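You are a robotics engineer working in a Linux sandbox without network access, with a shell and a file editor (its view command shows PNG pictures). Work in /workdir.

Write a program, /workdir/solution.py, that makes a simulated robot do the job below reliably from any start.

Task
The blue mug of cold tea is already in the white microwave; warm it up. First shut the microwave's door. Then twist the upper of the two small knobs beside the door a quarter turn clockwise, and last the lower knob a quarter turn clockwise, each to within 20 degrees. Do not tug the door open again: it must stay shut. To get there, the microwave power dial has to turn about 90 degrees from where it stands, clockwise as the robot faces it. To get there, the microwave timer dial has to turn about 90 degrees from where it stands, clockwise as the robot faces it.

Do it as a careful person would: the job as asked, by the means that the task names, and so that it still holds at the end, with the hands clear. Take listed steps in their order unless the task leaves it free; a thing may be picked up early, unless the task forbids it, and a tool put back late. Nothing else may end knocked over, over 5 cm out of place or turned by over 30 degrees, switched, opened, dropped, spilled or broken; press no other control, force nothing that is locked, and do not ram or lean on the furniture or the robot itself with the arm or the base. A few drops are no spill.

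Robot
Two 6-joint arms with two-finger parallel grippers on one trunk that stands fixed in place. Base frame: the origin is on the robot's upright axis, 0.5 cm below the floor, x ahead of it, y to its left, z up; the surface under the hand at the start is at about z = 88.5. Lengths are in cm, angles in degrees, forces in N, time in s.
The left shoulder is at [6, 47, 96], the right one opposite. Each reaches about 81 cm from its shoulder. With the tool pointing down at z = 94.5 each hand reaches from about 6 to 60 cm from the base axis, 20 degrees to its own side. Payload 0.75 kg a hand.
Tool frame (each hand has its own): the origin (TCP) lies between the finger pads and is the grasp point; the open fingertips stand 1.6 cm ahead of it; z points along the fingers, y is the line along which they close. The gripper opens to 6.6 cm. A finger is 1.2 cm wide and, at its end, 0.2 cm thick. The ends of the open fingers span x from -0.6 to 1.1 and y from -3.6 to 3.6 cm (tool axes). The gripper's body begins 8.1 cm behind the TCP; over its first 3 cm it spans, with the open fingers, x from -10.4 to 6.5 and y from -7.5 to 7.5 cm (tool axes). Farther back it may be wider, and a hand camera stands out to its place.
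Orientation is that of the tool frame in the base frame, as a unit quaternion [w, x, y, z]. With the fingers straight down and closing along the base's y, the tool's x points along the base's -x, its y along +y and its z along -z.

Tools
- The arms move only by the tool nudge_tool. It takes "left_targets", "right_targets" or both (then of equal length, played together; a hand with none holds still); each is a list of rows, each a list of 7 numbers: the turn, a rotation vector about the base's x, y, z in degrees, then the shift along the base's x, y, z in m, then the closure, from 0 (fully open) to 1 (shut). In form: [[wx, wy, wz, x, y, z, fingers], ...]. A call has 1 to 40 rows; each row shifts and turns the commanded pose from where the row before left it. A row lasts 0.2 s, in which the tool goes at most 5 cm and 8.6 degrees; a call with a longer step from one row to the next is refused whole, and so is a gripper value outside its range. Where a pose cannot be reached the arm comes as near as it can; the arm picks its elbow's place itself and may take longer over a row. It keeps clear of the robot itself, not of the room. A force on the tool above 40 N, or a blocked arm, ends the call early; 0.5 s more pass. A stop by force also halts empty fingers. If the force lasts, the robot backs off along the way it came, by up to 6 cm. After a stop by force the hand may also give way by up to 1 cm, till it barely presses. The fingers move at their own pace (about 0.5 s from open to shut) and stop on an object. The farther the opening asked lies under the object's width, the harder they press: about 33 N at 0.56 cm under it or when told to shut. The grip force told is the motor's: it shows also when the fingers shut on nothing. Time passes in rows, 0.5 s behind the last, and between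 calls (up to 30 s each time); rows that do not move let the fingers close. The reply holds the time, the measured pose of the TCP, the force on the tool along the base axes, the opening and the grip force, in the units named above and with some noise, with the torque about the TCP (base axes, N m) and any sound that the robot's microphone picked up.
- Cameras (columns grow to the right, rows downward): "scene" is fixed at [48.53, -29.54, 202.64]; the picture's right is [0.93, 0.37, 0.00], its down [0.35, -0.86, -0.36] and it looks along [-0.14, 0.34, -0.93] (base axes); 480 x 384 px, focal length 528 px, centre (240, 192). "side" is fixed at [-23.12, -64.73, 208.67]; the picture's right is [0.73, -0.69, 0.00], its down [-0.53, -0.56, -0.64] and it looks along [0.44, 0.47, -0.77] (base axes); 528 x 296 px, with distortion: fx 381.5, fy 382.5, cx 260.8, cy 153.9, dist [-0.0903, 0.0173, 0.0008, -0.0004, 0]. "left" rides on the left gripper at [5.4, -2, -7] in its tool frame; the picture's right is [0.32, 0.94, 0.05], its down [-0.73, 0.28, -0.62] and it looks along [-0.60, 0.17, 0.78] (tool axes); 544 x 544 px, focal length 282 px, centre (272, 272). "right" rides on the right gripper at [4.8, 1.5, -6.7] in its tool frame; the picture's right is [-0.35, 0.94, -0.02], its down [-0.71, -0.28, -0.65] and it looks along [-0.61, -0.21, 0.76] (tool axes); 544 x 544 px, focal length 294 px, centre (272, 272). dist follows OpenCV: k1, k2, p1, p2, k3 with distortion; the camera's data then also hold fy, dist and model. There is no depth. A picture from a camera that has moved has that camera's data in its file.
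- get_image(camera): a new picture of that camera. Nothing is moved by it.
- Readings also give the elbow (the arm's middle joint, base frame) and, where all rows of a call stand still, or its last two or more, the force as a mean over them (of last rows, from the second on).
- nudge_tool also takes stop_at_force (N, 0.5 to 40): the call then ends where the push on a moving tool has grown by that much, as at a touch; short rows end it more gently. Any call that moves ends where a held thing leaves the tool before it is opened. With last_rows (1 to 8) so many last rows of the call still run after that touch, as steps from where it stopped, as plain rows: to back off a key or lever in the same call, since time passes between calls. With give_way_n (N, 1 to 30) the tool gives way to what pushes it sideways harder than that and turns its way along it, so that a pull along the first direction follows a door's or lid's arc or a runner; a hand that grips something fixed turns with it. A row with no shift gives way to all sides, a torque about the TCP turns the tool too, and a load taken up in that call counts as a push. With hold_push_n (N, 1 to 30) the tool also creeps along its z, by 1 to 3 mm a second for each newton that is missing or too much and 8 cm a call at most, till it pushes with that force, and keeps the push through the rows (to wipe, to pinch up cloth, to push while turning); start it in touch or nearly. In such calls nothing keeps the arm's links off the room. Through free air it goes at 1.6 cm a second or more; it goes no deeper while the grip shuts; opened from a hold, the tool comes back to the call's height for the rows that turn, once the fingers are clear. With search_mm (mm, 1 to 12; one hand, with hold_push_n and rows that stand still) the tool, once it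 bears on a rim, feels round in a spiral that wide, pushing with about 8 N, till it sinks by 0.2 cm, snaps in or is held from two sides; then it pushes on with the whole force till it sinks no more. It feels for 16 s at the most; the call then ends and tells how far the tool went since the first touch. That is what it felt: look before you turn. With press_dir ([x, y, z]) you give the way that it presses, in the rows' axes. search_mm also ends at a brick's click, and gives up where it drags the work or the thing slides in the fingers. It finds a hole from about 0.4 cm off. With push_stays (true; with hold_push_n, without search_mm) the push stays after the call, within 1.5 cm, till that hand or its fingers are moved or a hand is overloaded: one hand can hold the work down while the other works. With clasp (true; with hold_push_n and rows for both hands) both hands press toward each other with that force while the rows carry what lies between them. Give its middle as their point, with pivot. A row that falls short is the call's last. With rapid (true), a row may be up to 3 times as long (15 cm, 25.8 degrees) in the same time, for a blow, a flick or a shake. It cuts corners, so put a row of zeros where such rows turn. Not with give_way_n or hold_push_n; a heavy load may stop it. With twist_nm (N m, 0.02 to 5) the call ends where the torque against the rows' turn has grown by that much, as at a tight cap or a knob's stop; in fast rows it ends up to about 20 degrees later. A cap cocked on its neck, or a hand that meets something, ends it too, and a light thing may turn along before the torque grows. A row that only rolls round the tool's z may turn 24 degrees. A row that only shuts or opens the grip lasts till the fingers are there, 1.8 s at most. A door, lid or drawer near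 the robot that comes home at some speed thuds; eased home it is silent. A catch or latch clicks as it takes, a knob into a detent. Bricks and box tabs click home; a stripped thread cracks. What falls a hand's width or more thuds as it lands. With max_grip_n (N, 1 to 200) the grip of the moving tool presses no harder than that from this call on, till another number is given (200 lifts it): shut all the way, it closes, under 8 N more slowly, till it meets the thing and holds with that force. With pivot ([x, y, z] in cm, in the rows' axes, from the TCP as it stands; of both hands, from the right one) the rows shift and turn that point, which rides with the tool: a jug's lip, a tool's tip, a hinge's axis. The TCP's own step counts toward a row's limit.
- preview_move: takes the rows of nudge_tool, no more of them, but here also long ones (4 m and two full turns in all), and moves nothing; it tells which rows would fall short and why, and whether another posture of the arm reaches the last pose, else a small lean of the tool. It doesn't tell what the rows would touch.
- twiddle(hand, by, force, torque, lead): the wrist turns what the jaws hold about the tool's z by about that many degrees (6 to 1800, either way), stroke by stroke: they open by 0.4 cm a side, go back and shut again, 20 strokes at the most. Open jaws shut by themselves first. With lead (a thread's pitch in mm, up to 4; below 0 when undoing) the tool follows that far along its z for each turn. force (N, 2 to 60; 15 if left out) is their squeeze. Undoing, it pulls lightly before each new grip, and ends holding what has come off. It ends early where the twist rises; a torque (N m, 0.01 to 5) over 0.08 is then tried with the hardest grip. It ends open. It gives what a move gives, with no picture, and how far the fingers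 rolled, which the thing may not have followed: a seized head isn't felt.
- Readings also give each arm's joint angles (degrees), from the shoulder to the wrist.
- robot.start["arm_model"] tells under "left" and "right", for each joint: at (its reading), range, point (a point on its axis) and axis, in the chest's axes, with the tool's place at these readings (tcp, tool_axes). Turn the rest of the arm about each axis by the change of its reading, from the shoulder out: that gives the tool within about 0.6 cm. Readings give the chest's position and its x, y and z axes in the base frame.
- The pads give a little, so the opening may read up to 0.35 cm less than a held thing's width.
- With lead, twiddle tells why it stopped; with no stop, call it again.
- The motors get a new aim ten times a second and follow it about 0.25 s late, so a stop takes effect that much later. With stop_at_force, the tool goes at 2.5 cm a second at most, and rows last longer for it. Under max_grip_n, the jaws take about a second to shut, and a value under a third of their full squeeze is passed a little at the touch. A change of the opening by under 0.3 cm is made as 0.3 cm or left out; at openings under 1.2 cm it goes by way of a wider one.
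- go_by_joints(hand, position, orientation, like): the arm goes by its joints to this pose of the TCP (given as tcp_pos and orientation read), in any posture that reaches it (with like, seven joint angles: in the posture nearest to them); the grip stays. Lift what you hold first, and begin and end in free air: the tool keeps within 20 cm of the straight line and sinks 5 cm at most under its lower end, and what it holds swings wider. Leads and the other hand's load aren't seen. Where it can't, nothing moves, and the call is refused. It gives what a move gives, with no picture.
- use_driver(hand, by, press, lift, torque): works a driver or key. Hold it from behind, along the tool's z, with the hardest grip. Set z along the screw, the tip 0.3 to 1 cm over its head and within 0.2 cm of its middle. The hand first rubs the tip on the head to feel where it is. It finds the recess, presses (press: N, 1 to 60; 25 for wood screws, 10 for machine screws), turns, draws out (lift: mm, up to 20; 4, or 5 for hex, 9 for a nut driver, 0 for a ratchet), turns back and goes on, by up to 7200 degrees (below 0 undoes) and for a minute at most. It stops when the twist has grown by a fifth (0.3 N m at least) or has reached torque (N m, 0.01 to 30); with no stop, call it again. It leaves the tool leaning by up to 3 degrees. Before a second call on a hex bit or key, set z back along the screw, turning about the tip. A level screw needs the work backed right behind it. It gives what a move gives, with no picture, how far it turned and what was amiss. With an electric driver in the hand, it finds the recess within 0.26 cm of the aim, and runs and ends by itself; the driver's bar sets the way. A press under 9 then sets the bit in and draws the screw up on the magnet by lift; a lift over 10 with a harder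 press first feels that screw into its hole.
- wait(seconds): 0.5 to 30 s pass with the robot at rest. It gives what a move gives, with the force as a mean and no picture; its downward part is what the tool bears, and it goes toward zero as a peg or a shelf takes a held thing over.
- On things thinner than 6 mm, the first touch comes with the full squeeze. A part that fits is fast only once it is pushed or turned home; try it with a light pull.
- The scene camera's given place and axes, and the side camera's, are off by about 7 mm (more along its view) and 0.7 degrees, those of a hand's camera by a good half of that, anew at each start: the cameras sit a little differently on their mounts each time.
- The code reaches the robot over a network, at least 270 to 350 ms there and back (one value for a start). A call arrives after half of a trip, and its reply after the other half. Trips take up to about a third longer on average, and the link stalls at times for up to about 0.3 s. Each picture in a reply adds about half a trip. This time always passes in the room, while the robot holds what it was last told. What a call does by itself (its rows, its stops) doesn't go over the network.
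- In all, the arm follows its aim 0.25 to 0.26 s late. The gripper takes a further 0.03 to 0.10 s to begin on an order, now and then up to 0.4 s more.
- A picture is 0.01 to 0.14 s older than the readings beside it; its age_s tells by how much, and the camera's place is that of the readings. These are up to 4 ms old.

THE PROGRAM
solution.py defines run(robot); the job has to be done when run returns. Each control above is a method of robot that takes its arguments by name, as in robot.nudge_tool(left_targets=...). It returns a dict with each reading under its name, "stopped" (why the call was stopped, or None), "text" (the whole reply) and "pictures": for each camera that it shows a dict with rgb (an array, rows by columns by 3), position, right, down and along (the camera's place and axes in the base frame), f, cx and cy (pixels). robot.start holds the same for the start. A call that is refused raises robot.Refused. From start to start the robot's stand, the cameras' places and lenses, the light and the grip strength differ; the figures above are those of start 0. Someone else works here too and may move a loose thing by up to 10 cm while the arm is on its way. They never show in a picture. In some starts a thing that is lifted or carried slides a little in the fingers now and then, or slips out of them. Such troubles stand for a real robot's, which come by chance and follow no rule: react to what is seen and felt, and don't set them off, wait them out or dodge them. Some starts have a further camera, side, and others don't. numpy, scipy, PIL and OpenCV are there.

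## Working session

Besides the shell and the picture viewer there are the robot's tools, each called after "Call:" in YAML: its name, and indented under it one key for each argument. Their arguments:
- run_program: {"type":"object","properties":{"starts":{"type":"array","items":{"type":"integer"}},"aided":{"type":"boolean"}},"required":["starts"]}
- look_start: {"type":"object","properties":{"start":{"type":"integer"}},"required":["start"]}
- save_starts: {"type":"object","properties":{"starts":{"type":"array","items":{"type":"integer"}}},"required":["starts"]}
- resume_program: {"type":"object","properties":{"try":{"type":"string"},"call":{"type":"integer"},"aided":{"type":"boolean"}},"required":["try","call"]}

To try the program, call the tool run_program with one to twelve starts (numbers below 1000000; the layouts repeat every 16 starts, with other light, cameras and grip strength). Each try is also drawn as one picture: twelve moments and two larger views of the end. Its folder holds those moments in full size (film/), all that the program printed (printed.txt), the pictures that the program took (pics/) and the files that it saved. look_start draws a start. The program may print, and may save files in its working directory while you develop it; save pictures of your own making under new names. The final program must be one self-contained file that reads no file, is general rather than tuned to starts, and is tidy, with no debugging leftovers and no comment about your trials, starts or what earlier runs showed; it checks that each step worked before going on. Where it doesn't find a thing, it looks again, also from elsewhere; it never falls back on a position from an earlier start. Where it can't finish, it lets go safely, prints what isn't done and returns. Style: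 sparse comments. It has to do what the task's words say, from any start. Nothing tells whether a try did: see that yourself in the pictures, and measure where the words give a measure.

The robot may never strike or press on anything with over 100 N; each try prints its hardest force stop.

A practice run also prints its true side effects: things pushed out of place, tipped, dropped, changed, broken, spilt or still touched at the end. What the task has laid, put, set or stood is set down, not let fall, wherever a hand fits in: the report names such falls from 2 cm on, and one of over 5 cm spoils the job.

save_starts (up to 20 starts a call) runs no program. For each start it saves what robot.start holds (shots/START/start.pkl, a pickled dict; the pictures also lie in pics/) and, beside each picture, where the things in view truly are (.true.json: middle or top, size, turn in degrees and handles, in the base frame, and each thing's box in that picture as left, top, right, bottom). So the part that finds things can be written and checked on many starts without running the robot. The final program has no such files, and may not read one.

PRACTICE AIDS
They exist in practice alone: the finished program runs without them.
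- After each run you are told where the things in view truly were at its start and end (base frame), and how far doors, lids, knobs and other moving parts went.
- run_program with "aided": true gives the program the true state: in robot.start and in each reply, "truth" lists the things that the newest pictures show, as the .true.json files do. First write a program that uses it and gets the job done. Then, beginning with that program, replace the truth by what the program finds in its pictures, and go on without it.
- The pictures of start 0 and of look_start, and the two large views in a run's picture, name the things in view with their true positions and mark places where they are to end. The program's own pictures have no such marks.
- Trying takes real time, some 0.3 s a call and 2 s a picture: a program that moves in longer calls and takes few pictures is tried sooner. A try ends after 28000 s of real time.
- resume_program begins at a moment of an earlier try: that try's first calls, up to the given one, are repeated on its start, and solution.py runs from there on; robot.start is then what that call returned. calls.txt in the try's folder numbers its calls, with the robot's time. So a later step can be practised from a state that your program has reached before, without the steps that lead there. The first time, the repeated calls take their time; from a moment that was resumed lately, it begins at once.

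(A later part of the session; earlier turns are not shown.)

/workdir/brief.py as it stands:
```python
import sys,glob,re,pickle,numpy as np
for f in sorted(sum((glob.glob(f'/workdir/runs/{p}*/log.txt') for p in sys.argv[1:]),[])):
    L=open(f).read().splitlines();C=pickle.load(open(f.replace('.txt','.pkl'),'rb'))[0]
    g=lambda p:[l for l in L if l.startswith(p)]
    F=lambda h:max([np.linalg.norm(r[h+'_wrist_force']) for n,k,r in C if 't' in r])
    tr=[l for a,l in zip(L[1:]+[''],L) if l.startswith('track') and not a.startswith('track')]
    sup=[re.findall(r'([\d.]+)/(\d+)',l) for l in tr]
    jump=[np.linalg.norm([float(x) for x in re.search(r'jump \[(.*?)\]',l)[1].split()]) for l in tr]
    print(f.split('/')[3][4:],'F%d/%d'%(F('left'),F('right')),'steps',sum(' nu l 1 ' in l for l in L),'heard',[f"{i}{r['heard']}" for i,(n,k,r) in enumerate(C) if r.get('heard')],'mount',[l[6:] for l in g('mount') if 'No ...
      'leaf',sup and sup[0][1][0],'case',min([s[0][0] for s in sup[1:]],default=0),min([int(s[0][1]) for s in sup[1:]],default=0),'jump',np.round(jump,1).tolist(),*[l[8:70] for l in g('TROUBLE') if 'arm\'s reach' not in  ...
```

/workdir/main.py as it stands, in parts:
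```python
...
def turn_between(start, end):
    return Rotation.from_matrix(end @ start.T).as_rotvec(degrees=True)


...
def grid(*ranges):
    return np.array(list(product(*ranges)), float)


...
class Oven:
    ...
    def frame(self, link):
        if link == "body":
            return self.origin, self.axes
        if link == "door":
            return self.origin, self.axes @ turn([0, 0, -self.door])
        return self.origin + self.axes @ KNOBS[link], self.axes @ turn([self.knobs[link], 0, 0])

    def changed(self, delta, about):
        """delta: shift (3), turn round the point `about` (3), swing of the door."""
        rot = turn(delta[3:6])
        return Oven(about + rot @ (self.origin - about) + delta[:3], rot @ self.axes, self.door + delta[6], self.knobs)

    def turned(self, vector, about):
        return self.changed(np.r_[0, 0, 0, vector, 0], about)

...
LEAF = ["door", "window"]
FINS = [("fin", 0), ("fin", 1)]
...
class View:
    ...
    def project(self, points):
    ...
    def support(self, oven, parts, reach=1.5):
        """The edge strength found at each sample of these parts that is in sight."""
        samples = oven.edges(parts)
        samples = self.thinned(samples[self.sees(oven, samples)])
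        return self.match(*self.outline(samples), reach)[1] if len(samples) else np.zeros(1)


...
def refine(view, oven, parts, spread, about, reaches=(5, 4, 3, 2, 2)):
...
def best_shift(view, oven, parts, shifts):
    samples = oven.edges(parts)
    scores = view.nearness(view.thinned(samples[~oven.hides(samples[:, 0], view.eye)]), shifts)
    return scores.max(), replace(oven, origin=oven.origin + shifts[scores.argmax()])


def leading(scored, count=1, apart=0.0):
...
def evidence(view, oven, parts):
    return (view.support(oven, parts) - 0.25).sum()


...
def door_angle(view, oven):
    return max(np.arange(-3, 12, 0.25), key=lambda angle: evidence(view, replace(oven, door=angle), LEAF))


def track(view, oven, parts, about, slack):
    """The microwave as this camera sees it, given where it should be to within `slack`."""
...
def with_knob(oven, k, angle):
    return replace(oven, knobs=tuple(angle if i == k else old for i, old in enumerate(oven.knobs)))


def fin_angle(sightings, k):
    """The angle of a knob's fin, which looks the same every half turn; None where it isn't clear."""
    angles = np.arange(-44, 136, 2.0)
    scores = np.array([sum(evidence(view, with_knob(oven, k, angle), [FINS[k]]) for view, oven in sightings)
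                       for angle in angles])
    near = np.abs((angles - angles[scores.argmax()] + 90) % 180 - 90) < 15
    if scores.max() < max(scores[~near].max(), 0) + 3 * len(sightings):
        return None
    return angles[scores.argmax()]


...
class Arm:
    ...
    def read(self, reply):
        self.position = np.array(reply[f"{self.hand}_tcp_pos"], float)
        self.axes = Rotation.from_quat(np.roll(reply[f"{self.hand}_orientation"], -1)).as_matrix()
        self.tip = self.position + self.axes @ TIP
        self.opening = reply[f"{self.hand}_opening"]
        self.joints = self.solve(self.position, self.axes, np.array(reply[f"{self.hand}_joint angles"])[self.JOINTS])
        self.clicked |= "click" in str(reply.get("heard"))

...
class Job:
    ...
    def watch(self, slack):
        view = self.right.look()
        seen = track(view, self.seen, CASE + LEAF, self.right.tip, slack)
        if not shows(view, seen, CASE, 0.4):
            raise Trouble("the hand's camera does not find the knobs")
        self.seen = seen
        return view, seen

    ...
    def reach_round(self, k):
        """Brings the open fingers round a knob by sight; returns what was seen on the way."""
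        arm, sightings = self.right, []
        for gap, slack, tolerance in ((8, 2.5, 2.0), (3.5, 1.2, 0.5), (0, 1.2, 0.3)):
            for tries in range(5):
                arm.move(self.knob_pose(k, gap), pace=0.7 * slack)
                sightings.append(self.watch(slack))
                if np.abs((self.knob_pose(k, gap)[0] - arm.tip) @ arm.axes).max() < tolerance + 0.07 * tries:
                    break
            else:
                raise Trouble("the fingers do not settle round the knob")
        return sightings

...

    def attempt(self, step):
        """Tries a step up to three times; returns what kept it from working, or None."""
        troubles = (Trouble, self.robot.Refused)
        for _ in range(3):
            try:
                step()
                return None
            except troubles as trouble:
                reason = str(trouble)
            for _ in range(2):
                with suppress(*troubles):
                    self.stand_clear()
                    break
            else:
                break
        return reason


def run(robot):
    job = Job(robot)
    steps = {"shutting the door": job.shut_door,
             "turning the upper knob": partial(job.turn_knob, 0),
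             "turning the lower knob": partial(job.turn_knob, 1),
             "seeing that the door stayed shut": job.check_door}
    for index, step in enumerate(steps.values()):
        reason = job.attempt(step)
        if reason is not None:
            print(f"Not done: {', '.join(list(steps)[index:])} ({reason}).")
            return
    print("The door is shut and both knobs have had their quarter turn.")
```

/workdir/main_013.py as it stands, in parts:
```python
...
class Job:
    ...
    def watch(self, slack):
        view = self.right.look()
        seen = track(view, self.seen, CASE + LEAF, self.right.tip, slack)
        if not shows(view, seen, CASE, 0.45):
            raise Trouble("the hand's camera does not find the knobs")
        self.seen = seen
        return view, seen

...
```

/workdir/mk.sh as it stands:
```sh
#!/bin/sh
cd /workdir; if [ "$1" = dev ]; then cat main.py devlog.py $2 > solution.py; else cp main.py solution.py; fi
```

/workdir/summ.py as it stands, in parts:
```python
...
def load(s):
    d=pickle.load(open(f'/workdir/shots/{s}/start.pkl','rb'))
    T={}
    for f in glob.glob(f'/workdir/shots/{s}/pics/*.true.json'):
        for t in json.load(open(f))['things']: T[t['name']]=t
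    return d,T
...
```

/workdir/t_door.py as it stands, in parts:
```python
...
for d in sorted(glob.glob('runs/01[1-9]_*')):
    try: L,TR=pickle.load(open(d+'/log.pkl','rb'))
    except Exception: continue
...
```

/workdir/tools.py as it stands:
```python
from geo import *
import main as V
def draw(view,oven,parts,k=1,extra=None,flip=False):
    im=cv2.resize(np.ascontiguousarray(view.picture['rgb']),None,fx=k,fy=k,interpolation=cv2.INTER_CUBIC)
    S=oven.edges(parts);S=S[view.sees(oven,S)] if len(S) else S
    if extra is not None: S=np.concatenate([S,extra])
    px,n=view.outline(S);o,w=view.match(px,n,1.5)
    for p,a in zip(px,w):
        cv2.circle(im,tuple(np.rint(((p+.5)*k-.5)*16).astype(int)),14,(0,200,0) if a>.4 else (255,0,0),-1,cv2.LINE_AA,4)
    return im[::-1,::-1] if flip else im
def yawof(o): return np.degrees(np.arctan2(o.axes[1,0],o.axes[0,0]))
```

```bash
cd /workdir; python3 brief.py 016 | tr -d "'," | cut -c1-330; grep -H TROUBLE runs/016*/log.txt | cut -c1-250; grep -B7 -A5 TROUBLE runs/016_start121/log.txt | cut -c1-170
```

```text
start112 F30/21 steps 12 heard [28click 43click] mount [] door [0.75 0.0] fin [4.0 90.0 4.0 88.0] leaf 0.90 case 0.63 58 jump [0.9 0.7 0.6 0.1 0.1 0.1 0.1 0.1 0.2 0.1 0.1 0.1 0.5]
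start114 F33/23 steps 13 heard [29click 44click] mount [] door [-0.25 0.0] fin [0.0 92.0 6.0 90.0] leaf 0.91 case 0.60 71 jump [1.9 0.6 0.4 0.3 0.0 0.1 0.2 0.2 0.3 0.0 0.1 0.2 0.3]
start115 F29/21 steps 10 heard [26click 41click] mount [] door [0.25 0.25] fin [None 90.0 0.0 90.0] leaf 0.93 case 0.63 60 jump [1.0 2.0 1.5 0.3 0.3 0.5 0.3 0.5 0.3 0.2 0.4 0.3 1.6]
start116 F30/21 steps 12 heard [28click 43click] mount [] door [-0.25 0.25] fin [-2.0 92.0 None 88.0] leaf 0.92 case 0.67 93 jump [1.4 0.7 0.5 0.2 0.1 0.3 0.1 0.5 0.2 0.2 0.2 0.2 0.8]
start117 F26/25 steps 10 heard [26click 41click] mount [] door [0.0 0.0] fin [2.0 90.0 2.0 90.0] leaf 0.81 case 0.62 54 jump [0.6 0.2 0.5 0.3 0.1 0.1 0.1 0.2 0.3 0.2 0.0 0.0 0.2 0.1 0.9]
start118 F33/20 steps 16 heard [31click 46click] mount [] door [-0.25 0.5] fin [4.0 90.0 4.0 90.0] leaf 0.91 case 0.63 61 jump [0.3 1.0 0.8 0.2 0.2 0.2 0.3 0.5 0.1 0.2 0.2 0.3 0.1]
start119 F24/27 steps 14 heard [30click 45click] mount [] door [0.25 0.5] fin [4.0 88.0 6.0 90.0] leaf 0.87 case 0.66 95 jump [1.1 1.6 1.3 0.4 0.3 0.4 0.2 0.5 0.3 0.2 0.3 0.3 1.7]
start120 F25/20 steps 7 heard [24click 43click] mount [] door [0.0 1.0] fin [-4.0 90.0 4.0 90.0] leaf 0.95 case 0.67 64 jump [1.1 0.6 1.2 0.4 0.3 0.1 0.0 0.4 0.4 0.5 0.3 0.3 0.4 0.4 1.1]
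start121 F38/21 steps 8 heard [23click 38click] mount [] door [-0.5 0.25] fin [6.0 90.0 4.0 88.0] leaf 0.93 case 0.64 54 jump [0.6 2.4 1.8 0.5 0.2 0.4 0.3 0.8 0.3 0.4 0.2 0.3 0.3 1.8] (stopped in row 1 (left hand): the force on the tool passed i
start122 F32/22 steps 10 heard [26click 41click] mount [] door [-0.25 0.0] fin [0.0 94.0 2.0 88.0] leaf 0.94 case 0.61 88 jump [2.5 2.4 0.7 0.3 0.1 0.3 0.3 0.5 0.3 0.2 0.5 0.4 1.4]
start123 F28/23 steps 11 heard [27click 42click] mount [] door [-0.25 0.25] fin [0.0 90.0 8.0 88.0] leaf 0.87 case 0.69 63 jump [1.9 1.8 1.4 0.4 0.2 0.2 0.2 0.7 0.2 0.2 0.2 0.2 1.5]
start124 F30/23 steps 8 heard [22click 39click] mount [] door [0.0 0.75] fin [4.0 90.0 6.0 88.0] leaf 0.93 case 0.64 68 jump [0.9 3.4 2.2 0.5 0.5 0.1 0.4 0.3 0.9 0.4 0.2 0.3 0.1 0.3 0.4 2.3]
runs/016_start121/log.txt:TROUBLE ('stopped in row 1 (left hand): the force on the tool passed its limit at 40 N (the readings are from after the stop); the commanded pose is now the measured one',)
17 nu l 1 41.2 [58.24, 5.94, 113.37] F [-15 14 -3] Tx 0.18 o 0.0 20.4 [ 44 25 71 -73 21 76]
18 nu l 1 42.4 [58.59, 6.05, 113.33] F [-14 11 -2] Tx 0.12 o 0.0 20.6 [ 44 25 71 -72 21 76]
19 nu l 1 43.5 [58.94, 6.2, 113.33] F [-14 14 -2] Tx 0.2 o 0.0 20.3 [ 43 26 70 -72 21 75]
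20 nu l 1 44.5 [59.14, 6.15, 113.36] F [-21 18 -4] Tx 0.19 o 0.0 20.5 [ 43 26 70 -70 21 74]
21 nu l 1 45.5 [59.27, 6.14, 113.33] F [-24 20 -3] Tx 0.22 o 0.0 20.6 [ 43 26 69 -70 20 73]
22 nu l 1 46.6 [59.45, 6.11, 113.33] F [-31 22 -4] Tx 0.22 o 0.0 20.8 [ 43 26 69 -68 20 72]
23 nu l 1 47.8 [59.49, 5.91, 113.33] F [ 5 -2 0] Tx -0.04 o 0.0 0.1 [ 43 27 68 -67 20 71] stopped in row 1 (left hand): the force on the tool passed its limit at 40 N (th
TROUBLE ('stopped in row 1 (left hand): the force on the tool passed its limit at 40 N (the readings are from after the stop); the commanded pose is now the measured one'
24 nu l 7 50.0 [53.61, 8.71, 114.36] F [ 14 -14 1] Tx -0.14 o 0.0 0.0 [ 46 14 85 -79 22 84]
err [ 0.38 0.05 -0.46] [0.2 0.5 0.5]
25 nu l 19 54.7 [30.75, 42.38, 128.06] F [ 2 -2 -10] Tx 0.07 o 0.0 0.0 [ 10 -30 80 0 93 0]
err [-0.32 0.2 1.72] [-0.5 -1.3 -0.5]
26 nu r 13 58.1 [39.16, -6.55, 112.13] F [ -5 -17 -7] Tx 0.2 o 6.6 0.0 [ 68 19 69 -53 78 78]
```

```bash
cd /workdir && cat brief.py | head -30; cat > t_cap.py <<'E'
from tools import *
import pickle,glob,sys,time
from dataclasses import replace
from multiprocessing import Pool
def job(d):
    cv2.setNumThreads(1)
    L,TR=pickle.load(open(d+'/log.pkl','rb'));out=[]
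    rng=np.random.default_rng(0)
    for want,slacks,size in ((4,(4,5),4.5),(2.5,(2.5,3),3)):
        i,pic,free,o0,o1,parts,about,slack=[t for t in TR if t[-1]==want and L[t[0]][1].get('camera')=='right'][0]
        v=V.View(pic);v.free=free;o=V.Oven(**o1);a=V.Oven(**o0)
        for rep in range(3):
            sh=rng.normal(size=3);sh[0]*=.4;sh*=size/np.linalg.norm(sh);r=rng.normal(size=3);r*=1.3*size/np.linalg.norm(r)
            st=o.changed(np.r_[sh,r,0],about)
            for s in slacks:
                f=V.track(v,st,parts,about,s)
                e=np.linalg.norm(f.frame(0)[0]-o.frame(0)[0])
                out.append((want,s,e,v.support(f,V.CASE).mean()))
        out.append((-want,0,np.linalg.norm(a.frame(0)[0]-o.frame(0)[0]),np.linalg.norm(V.turn_between(a.axes,o.axes))))
    return out
R=np.array(sum(Pool(2).map(job,sorted(glob.glob('runs/016_*'))),[]))
np.set_printoptions(linewidth=200,suppress=True)
for w,s in sorted(set(map(tuple,R[:,:2]))):
    r=R[(R[:,0]==w)&(R[:,1]==s)]
    if w<0: print('actual',-w,r[:,2].round(1),r[:,3].round(1))
    else: print(w,s,'bad',(r[:,2]>.7).sum(),'of',len(r),r[r[:,2]>.7][:,2:].round(2).tolist())
E
export OMP_NUM_THREADS=1; time python3 t_cap.py
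```

```text
import sys,glob,re,pickle,numpy as np
for f in sorted(sum((glob.glob(f'/workdir/runs/{p}*/log.txt') for p in sys.argv[1:]),[])):
    L=open(f).read().splitlines();C=pickle.load(open(f.replace('.txt','.pkl'),'rb'))[0]
    g=lambda p:[l for l in L if l.startswith(p)]
    F=lambda h:max([np.linalg.norm(r[h+'_wrist_force']) for n,k,r in C if 't' in r])
    tr=[l for a,l in zip(L[1:]+[''],L) if l.startswith('track') and not a.startswith('track')]
    sup=[re.findall(r'([\d.]+)/(\d+)',l) for l in tr]
    jump=[np.linalg.norm([float(x) for x in re.search(r'jump \[(.*?)\]',l)[1].split()]) for l in tr]
    print(f.split('/')[3][4:],'F%d/%d'%(F('left'),F('right')),'steps',sum(' nu l 1 ' in l for l in L),'heard',[f"{i}{r['heard']}" for i,(n,k,r) in enumerate(C) if r.get('heard')],'mount',[l[6:] for l in g('mount') if 'None' in l],'door',[l[5:] for l in g('door')],'fin',[l.split()[-1] for l in g('fin')],
      'leaf',sup and sup[0][1][0],'case',min([s[0][0] for s in sup[1:]],default=0),min([int(s[0][1]) for s in sup[1:]],default=0),'jump',np.round(jump,1).tolist(),*[l[8:70] for l in g('TROUBLE') if 'arm\'s reach' not in l])
actual 4.0 [0.4 0.8 3.7 1.1 0.5 1.7 2.3 1.3 3.3 3.3 2.6 5.3] [1.7 1.2 6.1 2.9 1.9 3.  2.3 3.9 2.9 3.9 2.2 5.9]
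actual 2.5 [0.7 0.5 1.9 0.4 0.5 1.2 1.5 1.6 2.  0.7 1.6 2.4] [0.9 1.1 2.7 1.  1.3 2.9 2.2 3.6 2.6 0.9 1.9 3.4]
2.5 2.5 bad 12 of 36 [[1.55, 0.39], [2.05, 0.35], [1.96, 0.41], [1.88, 0.43], [1.83, 0.45], [2.22, 0.36], [1.52, 0.41], [2.21, 0.48], [1.69, 0.53], [1.96, 0.31], [1.41, 0.49], [1.53, 0.46]]
2.5 3.0 bad 12 of 36 [[1.55, 0.4], [1.25, 0.44], [1.91, 0.42], [1.76, 0.45], [1.36, 0.42], [2.78, 0.36], [1.28, 0.41], [1.95, 0.45], [0.97, 0.59], [3.73, 0.41], [1.15, 0.57], [1.13, 0.48]]
4.0 4.0 bad 0 of 36 []
4.0 5.0 bad 0 of 36 []
real	2m19.760s
user	4m14.748s
sys	0m4.913s
```

```bash
cd /workdir && cat > t_fin.py <<'E'
from tools import *
import pickle,glob,sys
from dataclasses import replace
np.set_printoptions(linewidth=220,suppress=True)
ims=[]
for d in sorted(glob.glob('runs/01[3-9]_*')):
    L,TR=pickle.load(open(d+'/log.pkl','rb'));res=[]
    for i,pic,free,o0,o1,parts,about,slack in TR:
        if slack==4 and L[i][1].get('camera')=='right':
            v=V.View(pic);v.free=free;o=V.Oven(**o1)
            A=np.arange(-3,12,.25);m=np.array([v.support(replace(o,door=a),V.LEAF).mean() for a in A])
            res.append('%.2f/%.2f(%.2f) fins %s %s'%(V.door_angle(v,o),A[m.argmax()],m[12],V.fin_angle([(v,o)],0),V.fin_angle([(v,o)],1)))
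    print(d[5:],' | '.join(res))
    if d[-3:] in('115','116'):
        k=int(d[-3:]=='116')
        T=[t for t in TR if t[-1] in(2.5,1.2)];j=[n for n,t in enumerate(T) if t[-1]==2.5][-1 if k else 0]
        for i,pic,free,o0,o1,parts,about,slack in T[j:j+3]:
            v=V.View(pic);v.free=free;o=V.Oven(**o1)
            print(np.array([V.evidence(v,V.with_knob(o,k,a),[V.FINS[k]]) for a in range(-44,136,4)]).round().astype(int))
            c=v.project(o.frame(k)[0]-2*o.axes[:,0]);ims.append(cv2.resize(cv2.getRectSubPix(np.ascontiguousarray(pic['rgb']),(160,160),tuple(c)),(256,256)))
cv2.imwrite('v.png',np.hstack(ims)[...,::-1])
E
python3 t_fin.py
```

```text
013_start104 0.25/0.00(0.96) fins 4.0 -2.0 | 0.50/0.25(0.96) fins 92.0 88.0
013_start105 0.00/0.00(0.95) fins 0.0 0.0 | -0.25/-0.25(0.96) fins 86.0 84.0
013_start106 0.25/0.25(0.97) fins -2.0 -2.0 | -0.25/0.00(0.93) fins 96.0 84.0
013_start108 0.75/0.50(0.96) fins 0.0 2.0 | -0.50/-0.25(0.95) fins 92.0 90.0
013_start110 -0.25/0.50(0.92) fins 0.0 0.0 | 0.25/0.25(0.92) fins 96.0 86.0
013_start113 0.25/0.25(0.96) fins 0.0 2.0 | 0.25/0.00(0.96) fins 92.0 82.0
014_start100 2.00/8.50(0.41) fins -4.0 -2.0 | 0.25/0.25(0.96) fins -4.0 -4.0 | 0.25/0.25(0.95) fins 48.0 0.0 | 0.25/0.00(0.94) fins None 86.0
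014_start107 1.75/7.25(0.64) fins -2.0 -2.0 | 0.25/0.00(0.95) fins -6.0 -2.0 | -0.25/-0.25(0.94) fins 46.0 2.0 | 0.00/0.00(0.95) fins 94.0 82.0
015_start109 1.25/0.25(0.93) fins -2.0 0.0 | 0.75/0.00(0.93) fins 92.0 84.0
015_start111 -0.50/0.25(0.93) fins -2.0 4.0 | 0.75/0.00(0.95) fins 88.0 86.0
016_start112 0.75/0.00(0.96) fins 2.0 0.0 | 0.00/0.50(0.95) fins 86.0 88.0
016_start114 -0.25/0.25(0.95) fins 2.0 -2.0 | 0.00/0.00(0.95) fins 90.0 86.0
016_start115 0.25/0.25(0.96) fins 0.0 0.0 | 0.25/0.25(0.95) fins 94.0 86.0
[ -6  -3  -2  -2   2   2   1   5   7   9   7  10  12  10  10   5   3   2   0  -2  -3  -2  -5  -5  -6  -6  -7  -7  -6  -8  -9  -9 -10 -10  -8  -8  -8 -10 -10  -8  -5  -5  -6  -8  -6]
[ -9  -7  -4  -3  -4  -1   2   2   2   8   8   8  10   8   9   2  -1  -2  -2  -4  -5  -4  -6  -5  -5  -5  -6  -8  -7  -8  -7  -7  -9  -9  -9 -10 -10 -10  -9 -10  -9 -10  -7  -8  -8]
[-10  -9  -8  -8  -4  -6  -3  -4  -4   0   1   6   0   2   0  -2  -4  -6  -5  -5  -7  -6  -7  -7  -6  -8  -8  -7  -9  -8  -9  -8 -10 -10 -10 -11 -11 -10 -11 -10  -8  -8 -11 -11 -10]
016_start116 -0.25/0.50(0.95) fins 2.0 2.0 | 0.25/0.25(0.94) fins 98.0 86.0
[-4 -3 -3 -3 -2  2  6  4 11 13 13  8 12 15 10  5  6  3  3  1  0  0 -3 -1 -3 -5 -4 -3 -5 -5 -8 -8 -9 -9 -8 -8 -7 -7 -5 -8 -6 -6 -8 -7 -4]
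[ -7  -5  -4  -4  -1   1   2   3   7   9   9  12  11  13  10   6   4   2  -1   1  -1  -3   0  -4  -6  -6  -6  -5  -6  -6  -6  -9  -9  -9 -10  -9 -10  -9  -9  -8  -8  -9  -9 -10  -7]
[ -8  -7  -7  -8  -4  -3  -2  -2  -1   4   4   2   5   5   4   2   1  -3  -3  -4  -3  -2  -1  -2  -4  -6  -4  -6  -6  -7  -6  -6  -9  -8  -8  -9  -9 -10 -10  -9  -8  -7 -10  -9  -8]
016_start117 0.00/0.00(0.94) fins -2.0 0.0 | 0.00/-0.25(0.92) fins 90.0 84.0
016_start118 -0.25/0.25(0.92) fins -2.0 0.0 | 0.50/-0.25(0.91) fins 90.0 88.0
016_start119 0.25/0.25(0.96) fins 0.0 0.0 | 0.50/0.25(0.96) fins 86.0 86.0
016_start120 0.00/0.00(0.96) fins -4.0 0.0 | 1.00/0.50(0.96) fins 88.0 86.0
016_start121 -0.50/0.50(0.95) fins 0.0 0.0 | 0.25/0.25(0.93) fins 86.0 82.0
016_start122 -0.25/-0.25(0.94) fins 0.0 0.0 | 0.00/0.00(0.94) fins 94.0 88.0
016_start123 -0.25/0.25(0.94) fins 0.0 2.0 | 0.25/-0.25(0.94) fins 88.0 90.0
016_start124 0.00/0.25(0.97) fins 2.0 0.0 | 0.75/0.00(0.97) fins 96.0 88.0
```

View /workdir/v.png

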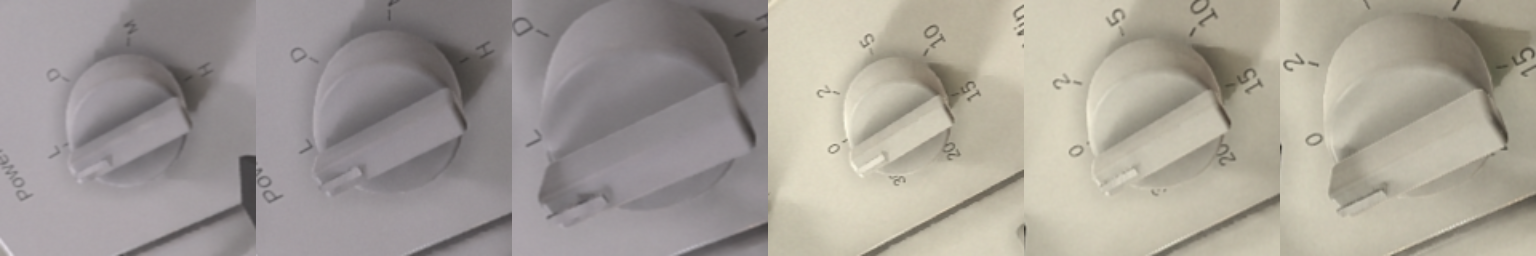

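```bash
cd /workdir && cat > t_cap.py <<'E'
from tools import *
import pickle,glob,sys,time
from dataclasses import replace
from multiprocessing import Pool
from main import *
def tr(view, oven, parts, about, slack,depth=3,dk=.4):
    sideways, few = np.linspace(-slack, slack, 17), np.array([-slack, 0, slack])
    shifts = grid(sideways, sideways, dk*np.linspace(-slack,slack,depth)) @ view.axes
    turns = grid(few, few, np.linspace(-slack, slack, 5)) @ view.axes
    starts = leading([best_shift(view, oven.turned(vector, about), parts, shifts) for vector in turns], 8)
    fits = [refine(view, start, parts, [slack] * 6 + [0], about, (8, 6, 5, 4, 3, 2, 2)) for start in [oven, *starts]]
    return max(fits, key=lambda fit: view.support(fit, parts).mean())
M={1:lambda v,o,p,a:tr(v,tr(v,o,p,a,2.5),p,a,1.5),
   2:lambda v,o,p,a:tr(v,tr(v,o,p,a,4),p,a,1.6),
   3:lambda v,o,p,a:tr(v,o,p,a,3,5,.8),
   4:lambda v,o,p,a:tr(v,tr(v,o,p,a,3.5,5,.7),p,a,1.4,5,.7)}
def job(d):
    cv2.setNumThreads(1)
    L,TR=pickle.load(open(d+'/log.pkl','rb'));out=[]
    rng=np.random.default_rng(int(d[-3:]))
    for want,size in ((2.5,3),):
        i,pic,free,o0,o1,parts,about,slack=[t for t in TR if t[-1]==want and L[t[0]][1].get('camera')=='right'][0]
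        v=V.View(pic);v.free=free;o=V.Oven(**o1);a=V.Oven(**o0)
        for rep in range(4):
            sh=rng.normal(size=3);sh[0]*=.4;sh*=size/np.linalg.norm(sh);r=rng.normal(size=3);r*=1.3*size/np.linalg.norm(r)
            st=o.changed(np.r_[sh,r,0],about)
            for s in M:
                t=time.process_time();f=M[s](v,st,parts,about);t=time.process_time()-t
                e=np.linalg.norm(f.frame(0)[0]-o.frame(0)[0])
                out.append((want,s,e,v.support(f,V.CASE).mean(),v.support(f,parts).mean(),t))
        out.append((-want,0,0,v.support(o,V.CASE).mean(),v.support(o,parts).mean(),0))
    return out
R=np.array(sum(Pool(2).map(job,sorted(glob.glob('runs/016_*'))),[]))
np.set_printoptions(linewidth=200,suppress=True)
for w,s in sorted(set(map(tuple,R[:,:2]))):
    r=R[(R[:,0]==w)&(R[:,1]==s)]
    if w<0: print('actual',-w,r[:,3].round(2),r[:,4].round(2))
    else: print(w,s,'t %.1f'%r[:,5].mean(),'bad',(r[:,2]>.7).sum(),'of',len(r),r[r[:,2]>.7][:,2:5].round(2).tolist())
E
export OMP_NUM_THREADS=1; time python3 t_cap.py
```

```text
actual 2.5 [0.69 0.6  0.64 0.73 0.64 0.63 0.66 0.68 0.73 0.66 0.72 0.71] [0.75 0.71 0.71 0.75 0.75 0.75 0.73 0.73 0.79 0.72 0.77 0.74]
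2.5 1.0 t 2.5 bad 1 of 48 [[3.62, 0.54, 0.57]]
2.5 2.0 t 2.2 bad 0 of 48 []
2.5 3.0 t 1.7 bad 0 of 48 []
2.5 4.0 t 3.4 bad 0 of 48 []
real	4m22.066s
user	7m16.595s
sys	0m34.491s
```

```bash
cd /workdir && cp main.py main_016.py && python3 - <<'E'
s=open('main.py').read()
def rep(a,b):
    global s
    assert s.count(a)==1,(a,s.count(a))
    s=s.replace(a,b)
rep("key=lambda angle: evidence(view, replace(oven, door=angle), LEAF))","key=lambda angle: view.support(replace(oven, door=angle), LEAF).mean())")
rep("""    sideways, few = np.linspace(-slack, slack, 17), np.array([-slack, 0, slack])
    shifts = grid(sideways, sideways, 0.4 * few) @ view.axes
    turns = grid(few, few, np.linspace(-slack, slack, 5)) @ view.axes
""","""    few, some, many = (np.linspace(-slack, slack, count) for count in (3, 5, 17))
    shifts, turns = grid(many, many, 0.7 * some) @ view.axes, grid(few, few, some) @ view.axes
""")
rep("% 180 - 90) < 15","% 180 - 90) < 25")
rep("((8, 2.5, 2.0), (3.5, 1.2, 0.5), (0, 1.2, 0.3))","((8, 3.5, 2.0), (3.5, 1.2, 0.5), (0, 1.2, 0.3))")
rep("pace=0.7 * slack)","pace=min(0.7 * slack, 1.75))")
rep("CASE, 0.4):","CASE, 0.45):")
open('main.py','w').write(s)
E
cat > t_all.py <<'E'
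from tools import *
import pickle,glob,sys,time
from multiprocessing import Pool
def job(d):
    cv2.setNumThreads(1)
    L,TR=pickle.load(open(d+'/log.pkl','rb'));out=[]
    for i,pic,free,o0,o1,parts,about,slack in TR:
        if slack==1.6: continue
        v=V.View(pic);v.free=free;o=V.Oven(**o1);a=V.Oven(**o0)
        f=V.track(v,a,parts,about,3.5 if slack==2.5 else slack)
        out.append((np.linalg.norm(f.axes.T@(about-f.origin)-o.axes.T@(about-o.origin)),v.support(f,parts).mean()-v.support(o,parts).mean(),v.support(f,V.CASE).mean()))
    o=np.array(out);return d,o[:,0].round(1),o[:,1].min().round(2),o[:,1].max().round(2),o[1:,2].min().round(2)
for r in Pool(2).map(job,sorted(glob.glob('runs/01[356]_*'))): print(*r)
E
export OMP_NUM_THREADS=1; time python3 t_all.py
```

```text
runs/013_start104 [0.  0.1 0.  0.  0.  0.  0.  0.  0.  0.  0.  0.  0. ] -0.0 0.02 0.61
runs/013_start105 [0. 0. 0. 0. 0. 0. 0. 0. 0. 0. 0. 0. 0. 0. 0.] -0.01 0.0 0.63
runs/013_start106 [0.  0.  0.2 0.  0.  0.1 0.  0.  0.  0.  0.4 0.  0.  0.  0. ] -0.0 0.05 0.51
runs/013_start108 [0.  0.3 0.  0.  0.  0.  0.  0.  0.  0.1 0.  0.  0.  0.  0.  0.  0. ] -0.0 0.02 0.61
runs/013_start110 [0.7 0.  0.  0.  0.  0.  0.  0.  0.  0.  0.  0.  0.  0.  0.3] -0.0 0.0 0.59
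runs/013_start113 [0. 0. 0. 0. 0. 0. 0. 0. 0. 0. 0. 0. 0. 0.] -0.01 0.0 0.57
runs/015_start109 [0.  0.  0.2 0.  0.  0.  0.  0.  0.  0.  0.  0.  0. ] -0.0 0.01 0.65
runs/015_start111 [0.  0.  0.1 0.  0.  0.  0.  0.  0.  0.  0.  0.  0. ] -0.01 0.0 0.59
runs/016_start112 [0.  0.1 0.1 0.  0.  0.  0.  0.1 0.  0.  0.  0.  0. ] -0.0 0.0 0.63
runs/016_start114 [0.  0.  0.3 0.  0.  0.  0.  0.  0.  0.  0.  0.  0. ] -0.0 0.03 0.63
runs/016_start115 [0.  0.  0.  0.  0.  0.  0.  0.  0.  0.  0.  0.  0.1] -0.01 0.0 0.62
runs/016_start116 [0.  0.  0.  0.  0.  0.  0.  0.  0.  0.  0.  0.  0.2] -0.0 0.0 0.67
runs/016_start117 [0.  0.  0.  0.  0.  0.  0.  0.  0.2 0.  0.  0.  0.  0.  0. ] -0.0 0.0 0.63
runs/016_start118 [0. 0. 0. 0. 0. 0. 0. 0. 0. 0. 0. 0. 0.] -0.02 0.0 0.64
runs/016_start119 [0.  0.1 0.  0.  0.  0.  0.  0.  0.1 0.  0.  0.  0. ] -0.0 0.0 0.66
runs/016_start120 [0.  0.1 0.2 0.  0.  0.  0.  0.  0.  0.  0.  0.  0.  0.  0.1] -0.0 0.0 0.64
runs/016_start121 [0.  0.  0.  0.  0.  0.  0.  0.  0.2 0.  0.  0.  0.  0. ] -0.0 0.0 0.64
runs/016_start122 [0.  0.  0.  0.  0.  0.  0.  0.  0.  0.  0.  0.  0.1] -0.02 0.0 0.61
runs/016_start123 [0.  0.  0.1 0.  0.  0.  0.  0.  0.  0.  0.  0.  0.1] -0.02 0.0 0.69
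runs/016_start124 [0. 0. 0. 0. 0. 0. 0. 0. 0. 0. 0. 0. 0. 0. 0. 0.] -0.01 0.0 0.64
real	8m35.403s
user	13m56.742s
sys	0m36.987s
```

```bash
cd /workdir && python3 - <<'E'
s=open('main.py').read()
def rep(a,b):
    global s
    assert s.count(a)==1,(a,s.count(a))
    s=s.replace(a,b)
i=s.index("    def attempt(self, step):");j=s.index("def run(robot):")
s=s[:i]+'''    def failure(self, step):
        try:
            step()
        except (Trouble, self.robot.Refused) as trouble:
            return str(trouble)
        return None

    def attempt(self, step):
        """Tries a step up to three times, letting go in between; returns what kept it from working, or None."""
        for _ in range(3):
            reason = self.failure(step)
            if reason is None or all(self.failure(self.stand_clear) for _ in range(2)):
                break
        return reason


'''+s[j:]
open('main.py','w').write(s)
E
./mk.sh; python3 -m pyflakes solution.py 2>&1 | head; awk 'length>120' solution.py; grep -n "#" solution.py; tail -62 solution.py
```

```text
python3.13: No module named pyflakes
11:# The microwave's shape. Origin on the hinge, x into the oven, y to the left, z up.
23:# The +y finger, shut, in tool axes: its outline from the hand's camera, and its bulk.
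35:GRIP_ROLL = -75.0  # leaves the wrist room for the clockwise turn
62:# ---------------------------------------------------------------- the model
156:# ---------------------------------------------------------------- seeing
379:# ---------------------------------------------------------------- moving
505:        lag = 0.85 * (lags[1] - lags[0]) / 2  # a little under, so that small steps don't overshoot
525:# ---------------------------------------------------------------- the job
631:        self.lean = 0  # a stretched arm's friction reads as a large force, so the wrist is kept nearer
        before = arm.joints[5]
        try:
            arm.roll(angle)
        finally:
            self.turned[k] += arm.joints[5] - before
        arm.grip(0.0)

    def withdraw(self, k):
        arm, sightings = self.right, []
        for gap in (4, 9):
            arm.move((self.knob_pose(k, gap)[0], arm.axes), pace=1.5)
            sightings.append(self.watch(1.5))
        return sightings

    def missing_turn(self, k, sightings):
        """What is left of the quarter turn: as seen where the fin is clear, else as felt."""
        angle = fin_angle(sightings, k)
        first = self.first_angles.setdefault(k, angle)
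        if None not in (first, angle):
            self.turned[k] = (angle - first + 45) % 180 - 45
            self.seen = with_knob(self.seen, k, angle)
        return QUARTER - self.turned[k]

    def turn_knob(self, k):
        if self.seen is None:
            self.face_panel()
        missing = self.missing_turn(k, self.reach_round(k))
        if abs(missing) < TURN_TOLERANCE:
            self.withdraw(k)
            return
        self.twist(k, missing)
        if abs(self.missing_turn(k, self.withdraw(k))) > TURN_TOLERANCE:
            raise Trouble("the knob did not follow the fingers")

    def failure(self, step):
        try:
            step()
        except (Trouble, self.robot.Refused) as trouble:
            return str(trouble)
        return None

    def attempt(self, step):
        """Tries a step up to three times, letting go in between; returns what kept it from working, or None."""
        for _ in range(3):
            reason = self.failure(step)
            if reason is None or all(self.failure(self.stand_clear) for _ in range(2)):
                break
        return reason


def run(robot):
    job = Job(robot)
    steps = {"shutting the door": job.shut_door,
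             "turning the upper knob": partial(job.turn_knob, 0),
             "turning the lower knob": partial(job.turn_knob, 1),
             "seeing that the door stayed shut": job.check_door}
    for index, step in enumerate(steps.values()):
        reason = job.attempt(step)
        if reason is not None:
            print(f"Not done: {', '.join(list(steps)[index:])} ({reason}).")
            return
    print("The door is shut and both knobs have had their quarter turn.")
```

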